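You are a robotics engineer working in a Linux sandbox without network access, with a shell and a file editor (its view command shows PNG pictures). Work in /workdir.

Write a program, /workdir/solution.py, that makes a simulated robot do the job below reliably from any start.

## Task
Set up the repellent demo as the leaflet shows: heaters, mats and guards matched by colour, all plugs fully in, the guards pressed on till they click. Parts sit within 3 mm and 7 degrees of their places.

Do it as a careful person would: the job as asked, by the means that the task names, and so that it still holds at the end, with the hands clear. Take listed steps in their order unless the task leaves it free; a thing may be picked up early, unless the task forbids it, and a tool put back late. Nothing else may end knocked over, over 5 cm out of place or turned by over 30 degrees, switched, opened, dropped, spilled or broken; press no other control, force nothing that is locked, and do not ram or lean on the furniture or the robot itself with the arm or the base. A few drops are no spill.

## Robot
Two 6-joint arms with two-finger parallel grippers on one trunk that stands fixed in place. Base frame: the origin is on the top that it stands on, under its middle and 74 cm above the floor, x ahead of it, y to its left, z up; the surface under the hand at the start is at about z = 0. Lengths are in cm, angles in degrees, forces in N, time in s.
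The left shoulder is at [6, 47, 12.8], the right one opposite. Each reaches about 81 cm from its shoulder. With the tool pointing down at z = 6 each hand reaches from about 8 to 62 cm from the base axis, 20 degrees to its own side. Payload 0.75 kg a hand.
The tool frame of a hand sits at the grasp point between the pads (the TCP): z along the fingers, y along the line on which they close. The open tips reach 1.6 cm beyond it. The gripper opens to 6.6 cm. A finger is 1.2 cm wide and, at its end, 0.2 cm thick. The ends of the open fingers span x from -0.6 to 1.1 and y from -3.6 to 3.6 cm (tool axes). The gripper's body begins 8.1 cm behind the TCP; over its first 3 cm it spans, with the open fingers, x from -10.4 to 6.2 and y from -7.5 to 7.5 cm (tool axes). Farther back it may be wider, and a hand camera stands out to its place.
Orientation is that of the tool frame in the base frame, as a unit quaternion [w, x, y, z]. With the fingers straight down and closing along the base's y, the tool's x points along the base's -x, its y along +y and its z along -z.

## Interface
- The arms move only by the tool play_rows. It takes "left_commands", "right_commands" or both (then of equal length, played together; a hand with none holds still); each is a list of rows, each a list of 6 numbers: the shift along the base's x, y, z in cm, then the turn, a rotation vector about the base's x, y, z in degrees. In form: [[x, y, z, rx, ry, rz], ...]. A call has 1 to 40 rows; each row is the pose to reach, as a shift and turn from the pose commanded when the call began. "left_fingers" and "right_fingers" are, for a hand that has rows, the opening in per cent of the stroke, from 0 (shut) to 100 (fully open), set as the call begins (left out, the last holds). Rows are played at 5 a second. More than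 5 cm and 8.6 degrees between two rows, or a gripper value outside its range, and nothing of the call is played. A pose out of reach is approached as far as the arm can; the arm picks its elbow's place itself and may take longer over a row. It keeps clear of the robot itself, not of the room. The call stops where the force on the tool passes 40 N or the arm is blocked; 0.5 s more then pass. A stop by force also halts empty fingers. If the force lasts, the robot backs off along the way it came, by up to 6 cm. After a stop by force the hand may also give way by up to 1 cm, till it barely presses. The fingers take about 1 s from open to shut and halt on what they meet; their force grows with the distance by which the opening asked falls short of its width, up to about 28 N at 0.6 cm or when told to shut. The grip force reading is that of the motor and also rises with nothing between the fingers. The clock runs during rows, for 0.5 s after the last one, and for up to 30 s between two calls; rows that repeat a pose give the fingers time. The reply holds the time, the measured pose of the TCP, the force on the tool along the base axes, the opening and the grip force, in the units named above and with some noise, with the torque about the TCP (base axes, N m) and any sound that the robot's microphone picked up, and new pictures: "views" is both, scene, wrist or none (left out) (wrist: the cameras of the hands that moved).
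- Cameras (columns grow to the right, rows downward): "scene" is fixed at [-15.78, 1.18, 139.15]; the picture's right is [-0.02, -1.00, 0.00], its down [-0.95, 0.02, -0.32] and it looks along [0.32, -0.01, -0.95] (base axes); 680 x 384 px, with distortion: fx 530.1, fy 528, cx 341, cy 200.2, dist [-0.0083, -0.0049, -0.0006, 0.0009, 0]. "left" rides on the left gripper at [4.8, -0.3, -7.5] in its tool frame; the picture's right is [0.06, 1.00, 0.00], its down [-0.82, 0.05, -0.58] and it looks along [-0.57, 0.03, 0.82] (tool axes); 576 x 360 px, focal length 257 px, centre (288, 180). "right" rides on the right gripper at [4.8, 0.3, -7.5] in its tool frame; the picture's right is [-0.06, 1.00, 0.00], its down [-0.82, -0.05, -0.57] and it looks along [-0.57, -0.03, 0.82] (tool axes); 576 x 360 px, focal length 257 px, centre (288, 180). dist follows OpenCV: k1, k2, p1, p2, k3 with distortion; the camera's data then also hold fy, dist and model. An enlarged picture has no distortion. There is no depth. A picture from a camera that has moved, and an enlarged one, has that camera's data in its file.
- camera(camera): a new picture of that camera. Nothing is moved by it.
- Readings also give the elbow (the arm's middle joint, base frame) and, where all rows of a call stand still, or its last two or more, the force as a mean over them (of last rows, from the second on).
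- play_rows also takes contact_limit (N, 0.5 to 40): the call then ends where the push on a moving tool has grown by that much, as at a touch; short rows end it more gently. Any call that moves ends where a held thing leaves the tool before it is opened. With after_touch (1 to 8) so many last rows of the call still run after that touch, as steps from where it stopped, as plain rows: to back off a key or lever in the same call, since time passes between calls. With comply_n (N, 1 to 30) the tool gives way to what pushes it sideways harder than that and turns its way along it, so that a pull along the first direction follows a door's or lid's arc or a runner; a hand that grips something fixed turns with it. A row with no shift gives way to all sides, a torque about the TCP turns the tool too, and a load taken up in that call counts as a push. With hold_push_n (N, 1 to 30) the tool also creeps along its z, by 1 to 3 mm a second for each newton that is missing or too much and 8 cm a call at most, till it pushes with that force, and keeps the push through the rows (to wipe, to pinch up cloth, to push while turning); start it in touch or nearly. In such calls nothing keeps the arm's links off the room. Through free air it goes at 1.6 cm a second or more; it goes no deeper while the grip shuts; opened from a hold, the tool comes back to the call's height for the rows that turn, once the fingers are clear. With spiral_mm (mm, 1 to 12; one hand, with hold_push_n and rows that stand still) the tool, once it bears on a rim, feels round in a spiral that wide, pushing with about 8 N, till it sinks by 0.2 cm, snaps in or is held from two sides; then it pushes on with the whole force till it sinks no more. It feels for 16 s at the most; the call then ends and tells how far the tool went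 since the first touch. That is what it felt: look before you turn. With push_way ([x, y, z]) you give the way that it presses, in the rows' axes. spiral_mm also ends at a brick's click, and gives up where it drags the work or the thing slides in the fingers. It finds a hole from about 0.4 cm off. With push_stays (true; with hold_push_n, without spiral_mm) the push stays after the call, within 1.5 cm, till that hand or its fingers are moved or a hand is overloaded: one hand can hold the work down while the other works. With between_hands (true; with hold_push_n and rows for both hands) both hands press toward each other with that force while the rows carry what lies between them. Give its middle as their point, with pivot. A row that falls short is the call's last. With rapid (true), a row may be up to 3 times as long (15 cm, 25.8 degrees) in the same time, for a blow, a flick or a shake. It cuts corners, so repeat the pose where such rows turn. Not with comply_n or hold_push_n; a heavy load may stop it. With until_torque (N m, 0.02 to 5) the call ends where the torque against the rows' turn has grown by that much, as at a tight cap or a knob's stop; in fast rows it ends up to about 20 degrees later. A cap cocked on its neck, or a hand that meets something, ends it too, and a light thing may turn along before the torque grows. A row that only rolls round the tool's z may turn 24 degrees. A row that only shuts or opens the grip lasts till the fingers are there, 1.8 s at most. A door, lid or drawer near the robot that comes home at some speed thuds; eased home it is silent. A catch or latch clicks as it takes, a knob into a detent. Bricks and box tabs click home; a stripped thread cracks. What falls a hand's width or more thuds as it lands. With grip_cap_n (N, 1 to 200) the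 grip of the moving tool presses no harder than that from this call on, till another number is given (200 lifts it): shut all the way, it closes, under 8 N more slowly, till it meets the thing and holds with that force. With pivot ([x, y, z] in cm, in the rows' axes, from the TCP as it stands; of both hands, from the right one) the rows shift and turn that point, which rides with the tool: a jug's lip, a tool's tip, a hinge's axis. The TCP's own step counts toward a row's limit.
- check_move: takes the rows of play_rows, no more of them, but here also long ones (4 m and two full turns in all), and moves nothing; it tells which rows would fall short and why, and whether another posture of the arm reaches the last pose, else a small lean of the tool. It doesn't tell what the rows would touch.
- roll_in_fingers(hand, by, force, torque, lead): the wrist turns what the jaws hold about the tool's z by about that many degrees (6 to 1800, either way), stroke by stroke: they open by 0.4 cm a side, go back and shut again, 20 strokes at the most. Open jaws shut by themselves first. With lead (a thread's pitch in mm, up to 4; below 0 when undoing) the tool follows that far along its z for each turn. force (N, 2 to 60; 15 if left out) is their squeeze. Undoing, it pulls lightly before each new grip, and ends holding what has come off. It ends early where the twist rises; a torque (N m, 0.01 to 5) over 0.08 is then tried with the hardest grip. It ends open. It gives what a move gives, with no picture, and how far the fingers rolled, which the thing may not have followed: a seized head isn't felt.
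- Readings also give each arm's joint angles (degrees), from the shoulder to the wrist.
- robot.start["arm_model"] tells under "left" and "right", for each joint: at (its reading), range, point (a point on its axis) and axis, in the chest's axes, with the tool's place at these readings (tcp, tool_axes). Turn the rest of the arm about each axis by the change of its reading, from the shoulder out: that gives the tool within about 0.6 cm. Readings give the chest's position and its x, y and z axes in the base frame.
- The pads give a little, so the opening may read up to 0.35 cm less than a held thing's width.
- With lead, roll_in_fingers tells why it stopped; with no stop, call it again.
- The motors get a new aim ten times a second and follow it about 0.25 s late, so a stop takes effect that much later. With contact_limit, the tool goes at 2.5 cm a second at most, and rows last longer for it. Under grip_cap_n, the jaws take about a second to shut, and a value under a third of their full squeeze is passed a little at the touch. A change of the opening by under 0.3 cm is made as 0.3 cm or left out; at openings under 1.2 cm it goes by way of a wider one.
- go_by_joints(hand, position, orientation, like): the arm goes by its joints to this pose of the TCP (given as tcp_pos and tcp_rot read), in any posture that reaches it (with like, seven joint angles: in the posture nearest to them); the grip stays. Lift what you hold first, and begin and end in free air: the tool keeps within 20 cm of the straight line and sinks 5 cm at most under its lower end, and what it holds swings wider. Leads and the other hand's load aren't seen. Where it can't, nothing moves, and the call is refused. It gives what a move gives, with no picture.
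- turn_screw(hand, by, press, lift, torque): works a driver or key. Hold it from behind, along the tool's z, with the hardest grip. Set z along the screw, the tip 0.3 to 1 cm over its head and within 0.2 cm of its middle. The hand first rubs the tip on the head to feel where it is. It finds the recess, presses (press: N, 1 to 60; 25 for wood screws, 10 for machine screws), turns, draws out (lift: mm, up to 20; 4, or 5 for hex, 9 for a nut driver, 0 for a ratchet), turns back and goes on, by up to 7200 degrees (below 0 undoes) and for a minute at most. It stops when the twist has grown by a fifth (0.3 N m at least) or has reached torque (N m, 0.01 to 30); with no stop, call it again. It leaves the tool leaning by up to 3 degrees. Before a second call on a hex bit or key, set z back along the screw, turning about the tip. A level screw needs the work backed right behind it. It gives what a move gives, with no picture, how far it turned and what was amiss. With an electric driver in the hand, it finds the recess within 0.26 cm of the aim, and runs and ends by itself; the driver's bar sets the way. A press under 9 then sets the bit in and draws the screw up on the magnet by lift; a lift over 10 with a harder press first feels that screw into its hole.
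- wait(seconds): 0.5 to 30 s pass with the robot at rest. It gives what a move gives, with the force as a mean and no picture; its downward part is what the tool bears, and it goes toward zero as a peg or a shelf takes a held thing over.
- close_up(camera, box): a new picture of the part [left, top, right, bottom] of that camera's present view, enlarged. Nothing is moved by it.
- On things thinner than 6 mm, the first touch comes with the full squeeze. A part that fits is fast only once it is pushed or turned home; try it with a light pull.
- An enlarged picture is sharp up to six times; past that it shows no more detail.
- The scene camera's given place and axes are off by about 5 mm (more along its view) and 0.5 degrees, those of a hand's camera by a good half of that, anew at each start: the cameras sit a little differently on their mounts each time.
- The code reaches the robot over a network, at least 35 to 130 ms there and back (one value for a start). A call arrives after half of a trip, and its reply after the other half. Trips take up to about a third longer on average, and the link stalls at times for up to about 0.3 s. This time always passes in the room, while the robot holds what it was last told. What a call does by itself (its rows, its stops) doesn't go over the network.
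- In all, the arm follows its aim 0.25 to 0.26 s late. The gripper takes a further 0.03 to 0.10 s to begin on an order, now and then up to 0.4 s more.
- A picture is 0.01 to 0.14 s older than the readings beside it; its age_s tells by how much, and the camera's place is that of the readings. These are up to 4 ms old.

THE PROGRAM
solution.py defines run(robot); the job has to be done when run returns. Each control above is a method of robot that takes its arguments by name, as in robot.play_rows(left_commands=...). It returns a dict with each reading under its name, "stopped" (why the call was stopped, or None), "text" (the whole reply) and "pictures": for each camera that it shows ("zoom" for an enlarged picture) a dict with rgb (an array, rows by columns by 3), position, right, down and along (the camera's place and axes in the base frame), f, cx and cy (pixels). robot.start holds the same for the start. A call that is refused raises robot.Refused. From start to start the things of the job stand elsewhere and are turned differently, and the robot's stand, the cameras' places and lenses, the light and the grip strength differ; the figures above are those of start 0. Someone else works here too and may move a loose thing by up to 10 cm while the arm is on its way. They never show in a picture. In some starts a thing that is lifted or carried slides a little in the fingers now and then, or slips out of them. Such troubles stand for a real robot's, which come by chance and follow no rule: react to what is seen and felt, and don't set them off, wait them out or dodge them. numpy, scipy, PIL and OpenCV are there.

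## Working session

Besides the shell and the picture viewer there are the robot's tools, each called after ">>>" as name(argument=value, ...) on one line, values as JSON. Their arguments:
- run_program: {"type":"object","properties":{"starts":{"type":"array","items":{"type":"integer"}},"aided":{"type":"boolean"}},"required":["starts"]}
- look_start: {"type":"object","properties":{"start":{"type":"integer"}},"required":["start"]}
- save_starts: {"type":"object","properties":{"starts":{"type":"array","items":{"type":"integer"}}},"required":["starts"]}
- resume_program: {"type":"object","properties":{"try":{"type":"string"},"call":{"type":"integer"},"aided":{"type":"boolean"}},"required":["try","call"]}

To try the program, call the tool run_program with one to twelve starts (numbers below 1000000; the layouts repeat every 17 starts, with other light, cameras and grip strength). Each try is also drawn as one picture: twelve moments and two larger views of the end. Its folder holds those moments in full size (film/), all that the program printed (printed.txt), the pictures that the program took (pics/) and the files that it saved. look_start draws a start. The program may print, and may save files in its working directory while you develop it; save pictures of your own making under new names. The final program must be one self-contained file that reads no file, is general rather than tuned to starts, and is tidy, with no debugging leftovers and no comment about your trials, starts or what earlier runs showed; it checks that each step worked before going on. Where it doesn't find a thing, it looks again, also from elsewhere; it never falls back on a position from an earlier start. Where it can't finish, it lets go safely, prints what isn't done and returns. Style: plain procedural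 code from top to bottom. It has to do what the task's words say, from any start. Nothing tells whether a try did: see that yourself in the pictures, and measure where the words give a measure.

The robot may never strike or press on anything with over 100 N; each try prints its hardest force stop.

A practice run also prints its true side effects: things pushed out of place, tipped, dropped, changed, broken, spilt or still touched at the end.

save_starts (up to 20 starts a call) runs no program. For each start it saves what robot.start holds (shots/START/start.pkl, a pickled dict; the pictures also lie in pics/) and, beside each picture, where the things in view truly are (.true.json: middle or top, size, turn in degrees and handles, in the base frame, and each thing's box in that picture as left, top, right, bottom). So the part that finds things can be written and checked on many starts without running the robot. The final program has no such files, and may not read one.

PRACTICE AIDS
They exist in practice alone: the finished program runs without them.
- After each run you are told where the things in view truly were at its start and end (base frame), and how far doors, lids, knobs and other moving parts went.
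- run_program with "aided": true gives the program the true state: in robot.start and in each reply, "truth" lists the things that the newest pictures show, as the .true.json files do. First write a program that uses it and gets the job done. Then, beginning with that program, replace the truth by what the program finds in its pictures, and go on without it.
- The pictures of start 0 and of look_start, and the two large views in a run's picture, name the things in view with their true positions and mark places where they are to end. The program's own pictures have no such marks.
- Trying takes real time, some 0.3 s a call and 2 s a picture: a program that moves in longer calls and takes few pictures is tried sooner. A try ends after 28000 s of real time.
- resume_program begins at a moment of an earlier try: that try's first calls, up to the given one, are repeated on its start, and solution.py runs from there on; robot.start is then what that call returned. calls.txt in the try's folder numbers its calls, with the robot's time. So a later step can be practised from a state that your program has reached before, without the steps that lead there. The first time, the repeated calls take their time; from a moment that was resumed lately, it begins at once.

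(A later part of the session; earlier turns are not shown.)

```bash
cd /workdir; ls; wc -l src/*; cat build; ls runs | tail -8
```

```text
__pycache__
build
dev.py
exp
geo.py
mkresume.py
mont.py
par
pics
py
runs
shots
solution.py
src
start0
tmp
  100 src/00_head.py
   47 src/10_models.py
   70 src/15_things.py
  202 src/20_vision.py
   93 src/30_kin.py
  115 src/33_room.py
  144 src/35_move.py
  199 src/40_look.py
  313 src/45_find.py
  130 src/50_plan.py
  330 src/60_handle.py
   49 src/70_run.py
 1792 total
#!/bin/bash
# ./build final | ./build [exp file]
if [ "$1" = final ]; then cat src/*.py | grep -v '#DBG' > solution.py; else cat src/*.py $1 exp/log.py > solution.py; fi
python3 -m py_compile solution.py && wc -l solution.py
020_start39
020_start40
021_start34
022_start34
022_start41
023_start34
023_start41
024_start40
```

```bash
cd /workdir; cat src/00_head.py src/10_models.py src/15_things.py src/20_vision.py
```

```text
"""Set up the repellent demo: socket cover, heaters, mats, guards and scent card, in the leaflet's order.

Lengths are in cm, angles in degrees, and a pose is a 4 x 4 matrix in the base frame.
"""
import itertools

import cv2
import numpy as np
from scipy.optimize import least_squares
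from scipy.spatial import ConvexHull
from scipy.spatial.transform import Rotation

X, Y, Z = np.eye(3)
HANDS = ("left", "right")
SCENTS = ("lemon", "iris", "rose")
RANDOM = np.random.default_rng(0)


# ---------------------------------------------------------------- poses

def shift(x=0.0, y=0.0, z=0.0):
    T = np.eye(4)
    T[:3, 3] = x, y, z
    return T


def turn(axis, degrees=1.0):
    T = np.eye(4)
    T[:3, :3] = cv2.Rodrigues(np.radians(degrees) * np.asarray(axis, float))[0]
    return T


def frame(x, y, z, origin):
    T = np.eye(4)
    T[:3] = np.column_stack([x, y, z, origin])
    return T


def inv(T):
    return frame(*T[:3, :3], -T[:3, :3].T @ T[:3, 3])


def apply(T, points):
    return np.asarray(points, float) @ T[:3, :3].T + T[:3, 3]


def unit(v):
    return v / (np.linalg.norm(v, axis=-1, keepdims=True) + 1e-12)


def pose_of(six):
    """The pose of a shift and a rotation vector."""
    return shift(*six[:3]) @ turn(six[3:])


def six_of(T):
    return np.r_[T[:3, 3], Rotation.from_matrix(T[:3, :3]).as_rotvec(degrees=True)]


def row_between(A, B):
    """The shift and the turn, both in base axes, that take pose A to pose B."""
    return np.r_[B[:3, 3] - A[:3, 3], six_of(B @ inv(A))[3:]]


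def moved(T, row):
    """Pose T after a shift and a turn about its own origin, both in base axes."""
    out = turn(row[3:]) @ T
    out[:3, 3] = T[:3, 3] + row[:3]
    return out


def raised(T, height):
    return shift(z=height) @ T


def gap(A, B):
    """The distance and the angle between two poses."""
    row = row_between(A, B)
    return np.linalg.norm(row[:3]), np.linalg.norm(row[3:])


def heading(v):
    return np.degrees(np.arctan2(v[1], v[0]))


def angle(a, b):
    return np.degrees(np.arccos(np.clip(unit(a) @ unit(b), -1, 1)))


def wrap(degrees):
    return (degrees + 180) % 360 - 180


def level(T, height):
    """Pose T set upright at the given height."""
    return shift(T[0, 3], T[1, 3], height) @ turn(Z, heading(T[:3, 0]))


DOWN = turn(Y, 180)


# ---------------------------------------------------------------- shapes of the things

TINTS = {"lemon": (1.31, 1.17, 0.27), "iris": (0.63, 0.51, 1.0), "rose": (1.24, 0.72, 0.97), "green": (0.28, 0.42, 0.28)}
COLOURS = (*TINTS, "white", "grey", "black", "any")
SILHOUETTE, SHARP, PATCH, LINE = range(4)


def box(size, foot, colour, radius=0.0):
    """A box given by its size and the middle of its underside."""
    half = np.array(size) / 2
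    return {"middle": np.array(foot) + half[2] * Z, "half": half, "colour": colour, "radius": radius}


def patch(middle, size, colour, normal=Z, along=X, corner=0.0, kind=PATCH):
    """A rectangle printed on a face or cut into it."""
    return {"middle": np.array(middle, float), "half": np.array(size) / 2, "colour": colour, "normal": normal,
            "along": along, "corner": corner, "kind": kind}


def shape(boxes, patches=(), outline=(), spacing=0.2):
    """A thing made of boxes, patches and black outline strokes, with sample points along all its edges."""
    rows = []

    def add(middle, along, reach, first, second, radius, colour, kind, owner):
        count = max(2, round(2 * reach / spacing))
        for s in (np.arange(count) + 0.5) / count * 2 - 1:
            rows.append([*(middle + s * reach * along), *along, *first, *second, radius, COLOURS.index(colour), kind, owner])

    for owner, b in enumerate(boxes):
        inner = b["half"] - b["radius"]
        for k, s, t in itertools.product(range(3), (-1, 1), (-1, 1)):
            along, first, second = np.roll(np.eye(3), -k, axis=0) * [[1], [s], [t]]
            add(b["middle"] + inner * (first + second), along, inner[k] * 0.92, first, second, b["radius"], b["colour"],
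                SILHOUETTE if b["radius"] > 0.1 else SHARP, owner)
    for p in patches:
        axes = p["along"], np.cross(p["normal"], p["along"])
        for k, s in itertools.product((0, 1), (-1, 1)):
            add(p["middle"] + s * p["half"][k] * axes[k], axes[1 - k], 0.85 * p["half"][1 - k] - p["corner"], p["normal"],
                s * axes[k], 0.0, p["colour"], p["kind"], -1)
    for a, b, facing, outward in outline:
        add((a + b) / 2, unit(b - a), np.linalg.norm(b - a) / 2, facing, outward, 0.0, "black", PATCH, -1)
    rows = np.array(rows)
    return {"boxes": boxes, "patches": patches, "point": rows[:, :3], "along": rows[:, 3:6], "first": rows[:, 6:9], "second": rows[:, 9:12],
            "radius": rows[:, 12], "colour": rows[:, 13].astype(int), "kind": rows[:, 14].astype(int),
            "owner": rows[:, 15].astype(int)}


def finger_outline(opening):
    """The strokes by which the two fingers show against the room in their hand's camera."""
    strokes = []
    for s in (-1, 1):
        near, far, heel, rim, back = (np.array([x, s * (opening / 2 + y), z]) for x, y, z in (
            (0.8, -0.035, 1.6), (-0.17, -0.035, 1.6), (-1.5, 0.343, -2), (0.8, 0.165, 1.6), (1.613, 1.415, -2)))
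        for a, b, outward in ((far, near, -s * Y), (far, heel, -s * Y), (rim, back, X)):
            strokes.append((a + 0.1 * (b - a), a + 0.8 * (b - a), unit(X / 2 - Z), outward))
    return shape([], [], strokes, spacing=0.1)


def finger_hulls(opening):
    """Corner points, in the tool's frame, of convex pieces that hold the two fingers."""
    blade = [(0.8, 0, 1.6), (0.8, 0.2, 1.6), (-0.2, 0, 1.6), (-0.2, 0.2, 1.6), (2.4, 2.4, -4.8), (2.4, 0.1, -4.8),
             (-2.5, 0.55, -4.8), (-2.5, 2.2, -4.8)]
    root = [(2.2, 0.2, -3.7), (2.7, 0.2, -4.0), (2.75, 2.1, -4.0), (3.1, 0.2, -5.0), (3.1, 2.1, -5.0), (2.6, 0.1, -6.8),
            (2.6, 2.1, -6.8), (-2.5, 0.5, -5.0), (-2.5, 2.1, -5.0)]
    return [(np.array(piece) + opening / 2 * Y) * [1, s, 1] for piece in (blade, root) for s in (-1, 1)]


def mask_fingers(view, tool, opening):
    for hull in finger_hulls(opening):
        corners = np.clip(project(view, apply(tool, hull)), -9000, 9000)
        cv2.fillConvexPoly(view["blind"], cv2.convexHull(corners.astype(np.int32)), 1)
    grow = 2 * int(1 + view["focal"][0] / 160) + 1
    view["blind"] = cv2.dilate(view["blind"], np.ones((grow, grow), np.uint8))


BOARD_TOP, STRIP_TOP, RAIL_TOP, RAIL_Y = 0.8, 4.2, 2.55, 6.2
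SOCKETS = {"lemon": -11.7, "iris": -3.9, "spare": 3.9, "rose": 11.7}
BOARD = shape(
    [box((35.93, 14.92, BOARD_TOP), (0, 0, 0), "green", 0.12),
     box((32.02, 5.62, STRIP_TOP - BOARD_TOP), (0, 0, BOARD_TOP), "white", 0.45),
     box((17.17, 1.28, RAIL_TOP - BOARD_TOP), (0, RAIL_Y, BOARD_TOP), "green")],
    [patch((0, RAIL_Y, RAIL_TOP), (16.08, 0.36), "any")]
    + [patch((x, 0, STRIP_TOP), (4.72, 3.68), "white", corner=0.3, kind=LINE) for x in SOCKETS.values()]
    + [patch((x + s, 0, STRIP_TOP), (0.27, 0.8), "black") for x in SOCKETS.values() for s in (-0.635, 0.635)]
    + [patch((x, -5.3, BOARD_TOP), (6.65, 2.66), name if name in TINTS else "white", corner=0.3) for name, x in SOCKETS.items()],
    spacing=0.4)


def heater_shape(colour):
    blades = [box((0.15, 0.64, BLADE - 0.2), (x, 0, 0.2 - BLADE), "any") for x in (-0.635, 0.635)]
    return shape([box((4.4, 5.2, HEATER_TOP), (0, 0, 0), colour, 0.38), box((2.97, 1.18, 0.77), (0, 0, HEATER_TOP), "any")] + blades,
                 [patch((0, 0, HEATER_TOP + 0.77), (2.35, 0.4), "any")])


def guard_shape(colour):
    vents = [patch((x, 0.9 * s, 1.75), (0.21, 1.29), "any", s * Y) for s in (-1, 1) for x in (-0.9, -0.3, 0.3, 0.9)]
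    return shape([box((3.6, 1.8, 2.9), (0, 0, 0), colour)], vents, spacing=0.15)


BLADE, HEATER_TOP, COLLAR_TOP = 1.6, 3.4, 4.2
MODELS = {
    "board": BOARD,
    "cover": shape([box((3.6, 3.2, 0.3), (0, 0, 0), "white", 0.11), box((2.6, 0.8, 1.6), (0, 0, 0.3), "white", 0.18)]
                   + [box((0.15, 0.64, BLADE - 0.1), (x, 0, 0.1 - BLADE), "any") for x in (-0.635, 0.635)], spacing=0.15),
    **{scent + " heater": heater_shape(scent) for scent in SCENTS},
    **{scent + " mat": shape([box((2.2, 0.3, 3.5), (0, 0, 0), scent)], spacing=0.1) for scent in SCENTS},
    **{scent + " guard": guard_shape(scent) for scent in SCENTS},
    "card": shape([box((16, 0.3, 12.5), (0, 0, 0), "green")], spacing=0.3),
    "plug holder": shape([box((14, 15, 2.4), (0, 0, 0), "grey")], spacing=0.4),
    "mat holder": shape([box((18, 10, 2.6), (0, 0, 0), "grey")], spacing=0.4),
    "leaflet": shape([box((42, 0.3, 30), (0, 0, 0), "white")], spacing=0.6),
    "unseen": shape([box((70, 140, 13), (25, 0, 0), "any"), box((30, 80, 27), (67, 0, 0), "any")], spacing=50),
}
ROOM = shape([box((11, 11, 9), (0, 0, 0), "black", 3), box((4, 4, 60), (-1, 0, 0), "black", 2)]
             + [box(size, (6, y, 0), "black", radius) for y in (-47, 47) for size, radius in (((20.5, 20.5, 2.5), 1.2), ((14, 14, 17), 5))],
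             spacing=50)

# ---------------------------------------------------------------- pictures

def make_view(picture, pose):
    """A picture, freed of distortion and colour cast, with a map for each colour and the camera's pose."""
    rgb = picture["rgb"]
    f, fy, cx, cy = picture["f"], picture.get("fy", picture["f"]), picture["cx"] - 0.5, picture["cy"] - 0.5
    if "dist" in picture:
        K = np.array([[f, 0, cx], [0, fy, cy], [0, 0, 1]])
        rgb = cv2.undistort(rgb, K, np.array(picture["dist"], float))
    rgb = rgb.astype(np.float32)
    pixels = rgb[::3, ::3].reshape(-1, 3)
    high, low = pixels.max(1), pixels.min(1)
    neutral = pixels[(high - low < 0.27 * high) & (high > 70)]
    rgb /= np.median(neutral, 0) if len(neutral) > 100 else 120.0
    smooth = cv2.GaussianBlur(rgb, (0, 0), 0.7)
    light = smooth.mean(2)
    chroma = (smooth - light[..., None]) / (light[..., None] + 0.04)
    strength = np.linalg.norm(chroma, axis=2)
    maps = []
    for tint in TINTS.values():
        own = (np.array(tint) - np.mean(tint)) / (np.mean(tint) + 0.04)
        share = chroma @ (own / (own @ own)).astype(np.float32)
        hue = share * np.linalg.norm(own) / (strength + 0.01)
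        maps.append(np.clip((share - 0.2) / 0.5, 0, 1) * np.clip((hue - 0.72) / 0.13, 0, 1))
    plain = 1 - np.max(maps, 0)
    maps += [plain * np.clip((light - 0.45) / 0.4, 0, 1), plain * np.clip((1.0 - light) / 0.3, 0, 1),
             plain * np.clip((0.6 - light) / 0.3, 0, 1), np.ones_like(light)]
    return {"rgb": rgb, "light": light, "maps": np.array(maps, np.float32), "focal": np.array([f, fy]),
            "centre": np.array([cx, cy]), "pose": pose, "blind": np.zeros(light.shape, np.uint8)}


def camera_pose(picture):
    T = frame(picture["right"], picture["down"], picture["along"], picture["position"])
    return pose_of(six_of(T))


def project(view, points):
    local = apply(inv(view["pose"]), points)
    return local[..., :2] / np.maximum(local[..., 2:], 0.3) * view["focal"] + view["centre"]


def rays(view, pixels):
    flat = (np.asarray(pixels, float) - view["centre"]) / view["focal"]
    return np.concatenate([flat, np.ones_like(flat[..., :1])], -1) @ view["pose"][:3, :3].T


def on_level(view, pixels, height):
    """Where the pixels' rays meet the given height."""
    way, eye = rays(view, pixels), view["pose"][:3, 3]
    return eye + way * (height - eye[2]) / np.minimum(way[..., 2:], -1e-3)


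def sample(image, pixels):
    pixels = pixels.astype(np.float32)
    return cv2.remap(image, pixels[..., 0], pixels[..., 1], cv2.INTER_LINEAR, borderMode=cv2.BORDER_REPLICATE)


def in_sight(view, pixels, border=3):
    """Which pixels lie in the picture and clear of its blind parts."""
    height, width = view["blind"].shape
    inside = ((pixels >= border) & (pixels < [width - border, height - border])).all(-1)
    index = np.where(inside[..., None], pixels, 0).astype(int)
    return inside & (view["blind"][index[..., 1], index[..., 0]] == 0)


def shadowed(b, points, eye, grow):
    """Which points the box hides from the eye."""
    way = eye - points
    way[np.abs(way) < 1e-9] = 1e-9
    half = np.maximum(b["half"] + grow, 0.01)
    low, high = (b["middle"] - half - points) / way, (b["middle"] + half - points) / way
    enter, leave = np.minimum(low, high).max(1), np.maximum(low, high).min(1)
    return (leave > np.maximum(enter, 0)) & (enter < 1)


def visible_edges(model, T, view, others=()):
    """The model's edge samples that show in the view: their pixels, normals and how they move with the pose."""
    to_camera = inv(view["pose"]) @ T
    eye = inv(to_camera)[:3, 3]
    sight = unit(model["point"] - eye)
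    first, second = (model["first"] * sight).sum(1), (model["second"] * sight).sum(1)
    kind = model["kind"]
    rim = (kind <= SHARP) & (first * second < 0)
    crease = (kind == SHARP) & (first < -0.15) & (second < -0.15)
    index = np.flatnonzero(rim | crease | ((kind >= PATCH) & (first < -0.2)))
    out = unit(np.cross(model["along"][index], sight[index]))
    outward = model["second"][index] + model["first"][index] * (kind[index, None] <= SHARP)
    out *= np.where((out * outward).sum(1) < 0, -1, 1)[:, None]
    points = model["point"][index] + model["radius"][index, None] * out
    local = apply(to_camera, points)
    pixels = project(view, apply(T, points))
    keep = (local[:, 2] > 2) & in_sight(view, pixels)
    for owner, b in enumerate(model["boxes"]):
        keep &= (model["owner"][index] == owner) | ~shadowed(b, points, eye, -0.02 - 0.1 * b["radius"])
    for other, pose in others:
        to_other = inv(pose) @ T
        for b in other["boxes"]:
            keep &= ~shadowed(b, apply(to_other, points), apply(to_other, eye), -0.02)
    index, points, local, pixels, out = index[keep], points[keep], local[keep], pixels[keep], out[keep]
    lens = np.zeros((len(index), 2, 3))
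    lens[:, 0, 0] = lens[:, 1, 1] = 1
    lens[:, :, 2] = -local[:, :2] / local[:, 2:]
    lens = (lens * view["focal"][:, None] / local[:, 2, None, None]) @ to_camera[:3, :3]
    tangent = unit(np.einsum("nij,nj->ni", lens, model["along"][index]))
    normal = tangent[:, ::-1] * [1, -1]
    normal *= np.where(np.einsum("ni,nij,nj->n", normal, lens, out) < 0, -1, 1)[:, None]
    slope = np.einsum("ni,nij->nj", normal, lens)
    return {"index": index, "pixel": pixels, "normal": normal, "tangent": tangent, "crease": crease[index],
            "slope": np.hstack([slope, np.radians(np.cross(points, slope))])}


def edge_scores(model, edges, view, reach):
    """Across each edge sample: the offsets in pixels, and how well the picture shows that edge at each."""
    offsets = np.arange(-reach - 3, reach + 3.1, 0.5)
    line = edges["pixel"][:, None] + offsets[:, None] * edges["normal"][:, None]
    aside = edges["tangent"][:, None]
    rgb = sum(sample(view["rgb"], line + s * aside) for s in (-1.5, 0, 1.5)) / 3
    rgb = cv2.GaussianBlur(rgb, (7, 1), 1.0)
    colour = model["colour"][edges["index"]]
    own = np.zeros(line.shape[:2], np.float32)
    for c in np.unique(colour):
        own[colour == c] = sample(view["maps"][c], line[colour == c])

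    def at(values, step):
        return values[:, 6 + step:values.shape[1] - 6 + step]

    light = rgb.mean(2)
    base = cv2.blur(light, (13, 1))[:, 6:-6] + 0.15
    rise = np.linalg.norm(at(rgb, 1) - at(rgb, -1), axis=2) / base
    inner, outer = at(own, -4), at(own, 4)
    score = rise / (rise + 0.12) * inner * (0.45 + 0.55 * np.clip(inner - outer, 0, 1))
    plain = colour >= len(TINTS)
    darker = (at(light, -3) < at(light, 3)) == (colour != COLOURS.index("white"))[:, None]
    score = np.where(plain[:, None], rise / (rise + 0.12) * inner * np.where(darker, 1.0, 0.5), score)
    score = np.where(edges["crease"][:, None], 0.6 * rise / (rise + 0.12) * np.minimum(inner, outer), score)
    dip = np.maximum(np.minimum(at(light, -4), at(light, 4)) - at(light, 0), 0) / base
    drawn = (model["kind"][edges["index"]] == LINE)[:, None]
    score = np.where(drawn, dip / (dip + 0.04) * np.minimum(at(own, -6), at(own, 6)), score)
    rise = np.where(drawn, at(light, -4) + at(light, 4) - 2 * at(light, 0), rise)
    before, here, after = rise[:, :-2], rise[:, 1:-1], rise[:, 2:]
    peak = (here > before) & (here >= after) & in_sight(view, line[:, 7:-7], 2)
    exact = offsets[7:-7] + 0.25 * (before - after) / np.minimum(before - 2 * here + after, -1e-6) * peak
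    return exact, score[:, 1:-1] * peak


def stiffness_of(slack, about):
    """The inverse covariance of a pose that is known to within the slack in a frame that rides on it."""
    strains = np.array([six_of(inv(about) @ pose_of(step) @ about) for step in 1e-3 * np.eye(6)]) * 1e3 / slack
    return strains @ strains.T


def fit(model, T, views, slack, reaches=(12, 6, 3), others=(), prior=None, about=np.eye(4)):
    """Lay the model's edges on the views, starting at pose T.

    slack is how far (three shifts, three turns, in the frame "about" that rides on the thing) the pose may lie from the prior.
    Gives the pose, the share of its visible edges that were found, and their number.
    """
    prior = T if prior is None else prior
    stiffness = stiffness_of(slack, about)
    result = {"pose": T, "share": 0.0, "count": 0}
    for reach in reaches:
        seen = [(visible_edges(model, T, view, others), view) for view in views]
        seen = [(edges, *edge_scores(model, edges, view, reach)) for edges, view in seen if len(edges["index"])]
        if not seen:
            return result
        slope = np.vstack([edges["slope"] for edges, _, _ in seen])
        offsets, scores = np.vstack([s[1] for s in seen]), np.vstack([s[2] for s in seen])
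        rows = np.arange(len(slope))
        astray = six_of(inv(prior) @ T)
        step = np.zeros(6)
        for width in np.geomspace(0.7 * reach, 0.25 * reach, 8):
            miss = offsets - (slope @ step)[:, None]
            merit = scores ** 2 / (1 + (miss / width) ** 2) ** 2
            best = merit.argmax(1)
            weight = merit[rows, best] / (1 + width ** 2)
            normal = slope.T @ (weight[:, None] * slope) + stiffness
            step = np.linalg.solve(normal, slope.T @ (weight * offsets[rows, best]) - stiffness @ astray)
        T = T @ pose_of(step)
        miss = offsets - (slope @ step)[:, None]
        found = (np.minimum(scores / 0.4, 1) / (1 + (miss / 1.3) ** 4)).max(1)
        result = {"pose": T, "share": found.mean(), "count": found.sum()}
    return result


def slide(model, T, view, reach, others=()):
    """Turn the pose about the camera, by up to so many pixels, to where its edges meet the picture's best."""
    edges = visible_edges(model, T, view, others)
    if len(edges["index"]) < 8:
        return T
    offsets, scores = edge_scores(model, edges, view, reach)
    scores = cv2.GaussianBlur(cv2.dilate(scores.astype(np.float32), np.ones((1, 9))), (13, 1), 3)
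    rows = np.arange(len(scores))[::1 + len(scores) // 400]
    local = apply(inv(view["pose"]) @ T, model["point"][edges["index"][rows]])
    flat = local[:, :2] / local[:, 2:]
    flow = edges["normal"][rows] + flat * (flat * edges["normal"][rows]).sum(1, keepdims=True)
    steps = np.arange(-reach, reach + 1, 2.0)
    moves = np.array(list(itertools.product(steps, steps)))
    column = np.clip(np.round(2 * (moves @ flow.T + reach) - 1), 0, scores.shape[1] - 1).astype(int)
    du, dv = moves[scores[rows, column].sum(1).argmax()] / view["focal"]
    return view["pose"] @ turn([-dv, du, 0], np.degrees(1)) @ inv(view["pose"]) @ T
```

```bash
cd /workdir; cat src/30_kin.py src/33_room.py src/35_move.py
```

```text
# ---------------------------------------------------------------- the arms' geometry

STATE = {}
ARMS = {hand: {} for hand in HANDS}
JOINT_AXES = (Z, Y, Y, Z, Y, Z)
STICTION = np.array([0.2, 1.1, 0.45, 0.25, 0.25, 0.25])
STIFFNESS = np.array([150, 300, 300, 35, 105, 25])
JOINT_RANGE = np.array([[-170, 170], [-88, 77], [26, 163], [-168, 168], [14, 121], [-168, 168]])


def other_hand(hand):
    return HANDS[hand == "left"]


def forward(hand, joints):
    """The tool's pose at these joint angles."""
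    arm = ARMS[hand]
    T = shift(*arm["shoulder"])
    for axis, degrees, length in zip(JOINT_AXES, joints, arm["links"]):
        T = T @ turn(axis, degrees) @ shift(z=length)
    return T


def inverse(hand, T):
    """The joint angles, elbow up, that bring the tool to this pose or as near as they can."""
    arm = ARMS[hand]
    _, upper, fore, _, _, tool = arm["links"]
    wrist = T[:3, 3] - tool * T[:3, 2] - arm["shoulder"]
    bend = np.arccos(np.clip((wrist @ wrist - upper ** 2 - fore ** 2) / (2 * upper * fore), -1, 1))
    lean = np.arctan2(np.hypot(*wrist[:2]), wrist[2]) - np.arctan2(fore * np.sin(bend), upper + fore * np.cos(bend))
    waist = np.arctan2(wrist[1], wrist[0])
    R = (turn(Y, -np.degrees(lean + bend)) @ turn(Z, -np.degrees(waist)) @ T)[:3, :3]
    return np.degrees([waist, lean, bend, np.arctan2(R[1, 2], R[0, 2]), np.arccos(np.clip(R[2, 2], -1, 1)),
                       np.arctan2(R[2, 1], -R[2, 0])])


def true_pose(hand, joints):
    """Where the tool truly is when the motors read these angles."""
    arm = ARMS[hand]
    return forward(hand, joints + arm["bias"][:6]) @ shift(*arm["bias"][6:])


def joints_for(hand, T):
    """What the motors have to read for the tool to be truly at this pose."""
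    arm = ARMS[hand]
    return inverse(hand, T @ shift(*-arm["bias"][6:])) - arm["bias"][:6]


def spare(joints):
    """How many degrees the tightest joint has to spare, with the wrist kept well off the waist's axis."""
    return min((joints - JOINT_RANGE[:, 0]).min(), (JOINT_RANGE[:, 1] - joints).min(), 2 * joints[1] + joints[2] - 24)


def leeway(hand, T):
    """Below zero, the pose is out of reach."""
    return spare(joints_for(hand, T))


def read_pose(reply, hand):
    w, x, y, z = reply[hand + "_tcp_rot"]
    return frame(*Rotation.from_quat([x, y, z, w]).as_matrix().T, reply[hand + "_tcp_pos"])


def note(reply):
    """Keep what a reply tells about the arms, and whether a click was heard."""
    STATE["clicked"] |= any(word in str(reply.get("heard")) for word in ("snap", "click"))
    for hand, arm in ARMS.items():
        if hand + "_tcp_pos" in reply:
            arm["read"] = read_pose(reply, hand)
            joints = inverse(hand, arm["read"])
            arm["drag"] = np.clip(arm["drag"] - joints + arm.get("joints", joints), -STICTION, STICTION)
            arm["joints"] = joints
            arm["opening"] = reply[hand + "_gripper_width"]
            arm["force"] = np.array(reply[hand + "_ft_force"], float)
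    return reply


def tool_pose(hand):
    return true_pose(hand, ARMS[hand]["joints"])


def set_up(robot):
    STATE.update(robot=robot, things={}, leads={}, done=[], clicked=False, failed=[])
    start = robot.start
    for hand, arm in ARMS.items():
        model = start["arm_model"][hand]
        shoulder, elbow, wrist, tcp = np.array([model["point"][1], model["point"][3], model["point"][5], model["tcp"]])
        upper, fore, tool = np.linalg.norm([elbow - shoulder, wrist - elbow, tcp - wrist], axis=1)
        arm.update(shoulder=shoulder + start["chest position"], links=(0, upper, fore, 0, 0, tool), bias=np.zeros(9),
                   aim=read_pose(start, hand), mount=np.eye(4), drag=np.zeros(6), load=None)
    note(start)


# ---------------------------------------------------------------- keeping clear

FINGER = np.vstack(
    [np.linspace((x, 0.12, 1.48, 0.13), (wide, 0.7, -1.2, 0.55), 7) for x, wide in ((-0.05, -0.8), (0.68, 1.0))]
    + [np.linspace((x * 0.55, 0.85, -1.9, 0.7), (x, 1.25, -4.9, 1.15), 4) for x in (-1.5, 1.9)]
    + [np.linspace((-1.5, 1.2, -6.6, 1.2), (1.6, 1.2, -6.6, 1.2), 3)])
PALM = np.vstack(
    [np.linspace((x, -6.4, -9.4, 1.4), (x, 6.4, -9.4, 1.4), 9) for x in (-1.4, 1.4)]
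    + [np.linspace((0, y, -11.5, 3.2), (0, y, -20, 3.2), 4) for y in (-1, 1)]
    + [np.linspace((x, -1.2, z, 1.5), (x, 1.2, z, 1.5), 2)
       for x, z in ((4.9, -8.6), (4.2, -10.5), (-4.5, -13), (-7.3, -12.2), (-9.4, -11), (-10, -12.7), (-7.8, -13.6))])


def hand_balls(opening):
    """Balls (x, y, z, radius) that fill the gripper, in the tool's frame."""
    finger = FINGER + [0, opening / 2, 0, 0]
    return np.vstack([finger, finger * [1, -1, 1, 1], PALM])


def placed(T, balls):
    return np.column_stack([apply(T, balls[:, :3]), balls[:, 3]])


def thing_balls(name):
    """Balls along the edges of a thing, in its own frame."""
    model = MODELS[name]
    edges = np.column_stack([model["point"], model["radius"]])[model["owner"] >= 0]
    return edges[::1 + len(edges) // 70]


def arm_balls(hand, joints):
    """Balls along the upper arm and the forearm."""
    shoulder, links = ARMS[hand]["shoulder"], ARMS[hand]["links"]
    waist, lean, bend = np.radians(joints[:3])
    out = np.array([np.cos(waist), np.sin(waist), 0])
    elbow = shoulder + links[1] * (np.sin(lean) * out + np.cos(lean) * Z)
    wrist = elbow + links[2] * (np.sin(lean + bend) * out + np.cos(lean + bend) * Z)
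    return np.vstack([np.linspace([*shoulder, 5.5], [*elbow, 5.5], 6), np.linspace([*elbow, 4.5], [*wrist, 4], 7)[1:]])


def boxes_of(models, balls=()):
    """Posed models and balls as one table of rounded boxes."""
    boxes = [(shift(*-b["middle"]) @ inv(T), b["half"] - b["radius"], b["radius"]) for model, T in models for b in model["boxes"]]
    boxes += [(shift(-x, -y, -z), np.zeros(3), radius) for x, y, z, radius in balls]
    into, half, radius = (np.array(column) for column in zip(*boxes))
    return {"turn": into[:, :3, :3].reshape(-1, 3).T, "shift": into[:, :3, 3].ravel(), "half": half.ravel(), "radius": radius}


def surroundings(hand, skip=(), alone=False):
    """All that the hand has to keep clear of; alone, the other arm is left out."""
    models = [(ROOM, np.eye(4))] + [(MODELS[name], T) for name, T in STATE["things"].items() if name not in skip]
    other = other_hand(hand)
    balls = np.vstack([arm_balls(other, ARMS[other]["joints"])[2:], placed(tool_pose(other), np.array([[-1, 0, -9, 11]]))])
    return boxes_of(models, [] if alone else balls + [0, 0, 0, 2])


def clearances(balls, room, table=0.0):
    """How far each ball is from the table and from the nearest box."""
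    beyond = np.maximum(np.abs(balls[:, :3] @ room["turn"] + room["shift"]) - room["half"], 0) ** 2
    nearest = (np.sqrt(beyond[:, 0::3] + beyond[:, 1::3] + beyond[:, 2::3]) - room["radius"]).min(1)
    return np.minimum(nearest, balls[:, 2] - table) - balls[:, 3]


def arm_clearance(hand, joints, balls, room):
    """The least room that is left round the forearm and the given balls of the tool."""
    links = arm_balls(hand, joints)
    tool = placed(true_pose(hand, joints), balls)
    own = np.linalg.norm(tool[:, None, :3] - links[:5, :3], axis=2) - tool[:, 3:] - links[:5, 3]
    return min(clearances(np.vstack([tool, links[6:]]), room).min(), own.min(), 3 * (own[:, 0].min() - 5.2))


def moving_balls(hand):
    """The gripper as it is now, with what it holds."""
    arm = ARMS[hand]
    balls = hand_balls(arm["opening"])
    return np.vstack([balls, placed(arm["grip"], thing_balls(arm["load"]))]) if arm["load"] else balls


def lifted(hand, joints, height):
    """Joint angles with the tool so much higher, drawn in where it would be out of reach."""
    T = raised(true_pose(hand, joints), height)
    if leeway(hand, T) > 0:
        return joints_for(hand, T)
    drawn_in = joints - [0, 1.1 * height, 0, 0, 0, 0]
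    return drawn_in if spare(drawn_in) > -5 else joints


def route(hand, goal, margin=3.0):
    """Joint angles to pass through on a free way to the goal, or None."""
    start, end = ARMS[hand]["joints"], joints_for(hand, goal)
    room, balls = surroundings(hand), moving_balls(hand)
    ends = [(true_pose(hand, q), arm_clearance(hand, q, balls, room)) for q in (start, end)]

    def free(a, b):
        for q in np.linspace(a, b, 2 + int(np.abs((b - a) * [1, 1, 1, 0.4, 0.5, 0.3]).max() / 1.5))[1:]:
            T = true_pose(hand, q)
            need = min([margin] + [left - 0.15 + 0.2 * np.linalg.norm(T[:3, 3] - end_pose[:3, 3]) for end_pose, left in ends])
            if arm_clearance(hand, q, balls, room) < need:
                return False
        return True

    ups = {h: lifted(hand, start, h) if h else start for h in (0, 4, 9, 15, 22)}
    downs = {h: lifted(hand, end, h) if h else end for h in ups}
    ups = {h: q for h, q in ups.items() if free(start, q)}
    downs = {h: q for h, q in downs.items() if free(q, end)}
    pairs = sorted(itertools.product(ups, downs), key=sum)
    for up, down in pairs:
        if free(ups[up], downs[down]):
            return [ups[up], downs[down], end]
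    for (up, down), lean, bend in itertools.product(pairs[::-3], (-10, -25, 15), (80, 105)):
        between = np.r_[(start[0] + end[0]) / 2, lean, bend, (start[3:] + end[3:]) / 2]
        if free(ups[up], between) and free(between, downs[down]):
            return [ups[up], between, downs[down], end]
    return None

# ---------------------------------------------------------------- moving

# The upward force, in N, from which the tool is taken to bear on something, and the hardest that it presses.
TOUCH, HARDEST = 10, 35


class Trouble(Exception):
    """A step did not go as planned."""


def play(hand, poses, opening=None, **options):
    """Command the tool through a list of poses, given as the motors would read them."""
    arm = ARMS[hand]
    if opening is not None:
        options[hand + "_fingers"] = float(np.clip(100 * opening / 6.6, 0, 100))
    options[hand + "_commands"] = [row_between(arm["aim"], T).tolist() for T in poses]
    reply = STATE["robot"].play_rows(**options)
    arm["drag"] = arm["drag"] + inverse(hand, poses[-1]) - aimed(hand)
    note(reply)
    if "out of reach" in reply["text"]:
        reply["stopped"] = "out of reach"
    arm["aim"] = arm["read"] if reply["stopped"] else poses[-1]
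    return reply


def check(hand, reply):
    if reply["stopped"]:
        raise Trouble(f"the {hand} arm was stopped: {reply['stopped']}")


def aimed(hand):
    return inverse(hand, ARMS[hand]["aim"])


def rest(hand):
    """In free air, the arm is commanded to where it is, but for the lag of its joints in their friction."""
    arm = ARMS[hand]
    arm["aim"] = forward(hand, arm["joints"] + arm["drag"])


def follow(hand, path, pace=1.0):
    """Go through a list of joint angles in free air, in rows that are short enough."""
    here, rows, lead = aimed(hand), [], ARMS[hand]["drag"]
    for before, joints in zip([ARMS[hand]["joints"]] + path, path):
        lead = np.clip(lead + joints - before, -STICTION, STICTION)
        goal = joints + lead
        poses = [forward(hand, q) for q in np.linspace(here, goal, 7)]
        length, twist = 6 * np.max([gap(a, b) for a, b in zip(poses, poses[1:])], axis=0)
        count = int(max(length / 3.2, twist / 6.5, np.abs(goal - here).max() / 9) / pace) + 1
        rows += [forward(hand, q) for q in np.linspace(here, goal, count + 1)[1:]]
        here = goal
    for first in range(0, len(rows), 40):
        check(hand, play(hand, rows[first:first + 40]))
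    ARMS[hand]["drag"] = lead
    rest(hand)


def travel(hand, goal, pace=1.0):
    """Take the tool to a pose, round whatever is in the way."""
    way = route(hand, goal) or route(hand, goal, 1.5)
    if way is None:
        raise Trouble(f"the {hand} arm has no free way")
    follow(hand, way, pace)


def park(hand):
    """Take the arm out of the way, unless it is there."""
    joints = np.array([35 if hand == "left" else -35, -25, 105, 0, 90, 0])
    if np.abs(ARMS[hand]["joints"] - joints).max() > 4:
        travel(hand, true_pose(hand, joints))


def make_room(hand):
    """Take the other arm out of this one's way, and this one first where it blocks the other."""
    try:
        park(other_hand(hand))
    except Trouble:
        park(hand)
        park(other_hand(hand))


def glide(hand, goal, pace=0.5):
    """Take the tool to a pose in a straight line."""
    start = tool_pose(hand)
    row = row_between(start, goal)
    count = int(max(np.linalg.norm(row[:3]) / 1.5, np.linalg.norm(row[3:]) / 5)) + 1
    follow(hand, [joints_for(hand, moved(start, row * k / count)) for k in range(1, count + 1)], pace)


def nudge(hand, row, point, lead=0.0):
    """Add a small shift and turn of a point of the tool to the command, and a share of the joints' friction."""
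    arm = ARMS[hand]
    goal = moved(tool_pose(hand) @ shift(*point), row) @ shift(*-np.array(point))
    step = joints_for(hand, goal) - arm["joints"]
    step += lead * np.clip(np.abs(step) / (0.5 * STICTION), 0, 1) * (np.sign(step) * STICTION - arm["drag"])
    start = aimed(hand)
    count = 1 + int(max(np.array(gap(arm["aim"], forward(hand, start + step))) / [0.7, 2]))
    check(hand, play(hand, [forward(hand, q) for q in np.linspace(start, start + step, count + 1)[1:]]))


def miss_at(hand, goal, point):
    """How far a point of the tool, and the tool's turn, are from where the goal has them."""
    return row_between(tool_pose(hand) @ shift(*point), goal @ shift(*point))


def set_fingers(hand, opening, **options):
    return play(hand, [ARMS[hand]["aim"]] * 3, opening, **options)


def settle(hand, goal, point, within=0.08, steps=7):
    """Bring a point of the tool to where the goal has it, by small steps against the joints' friction."""
    for _ in range(steps):
        miss = miss_at(hand, goal, point)
        there = np.linalg.norm(miss[:3]) < within and np.linalg.norm(miss[3:]) < 12 * within
        if there or (miss[2] < 0 and ARMS[hand]["force"][2] > TOUCH):
            break
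        nudge(hand, miss * [0.7, 0.7, 0.7, 0.5, 0.5, 0.5], point, 0.4)


def jacobian(hand, point):
    """How a point of the tool shifts, and the tool turns, for a degree of each joint."""
    joints = ARMS[hand]["joints"]
    poses = [forward(hand, joints + step) @ shift(*point) for step in 0.05 * np.eye(7, 6, -1)]
    return np.column_stack([row_between(poses[0], T) / 0.05 for T in poses[1:]])


def hover(hand, goal, point):
    """Come down to the goal again and again till a point of the tool is there, with the joints' friction set for going on down."""
    steps = np.linalg.inv(jacobian(hand, point))
    for count in range(7):
        miss = miss_at(hand, goal, point)
        if count and np.linalg.norm(miss[:2]) < 0.05 and abs(miss[2]) < 0.25:
            break
        joints = aimed(hand) + steps @ (miss * ([0.7, 0.7, 0.7, 0.4, 0.4, 0.4] if count else 1))
        check(hand, play(hand, [forward(hand, joints + height * steps[:, 2]) for height in (0.9, 0.6, 0.3, 0)]))


def bear(hand, point, force):
    """Change the command toward where a point of the tool, held by what it touches, presses down with this force."""
    lacking = np.clip(ARMS[hand]["force"] - force * Z, -8, 8) * [0.5, 0.5, 0.85]
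    give = np.degrees(np.degrees(jacobian(hand, point)[:3].T) / 100 @ lacking / STIFFNESS)
    return play(hand, [forward(hand, aimed(hand) + share * give) for share in (0.5, 1)])
```

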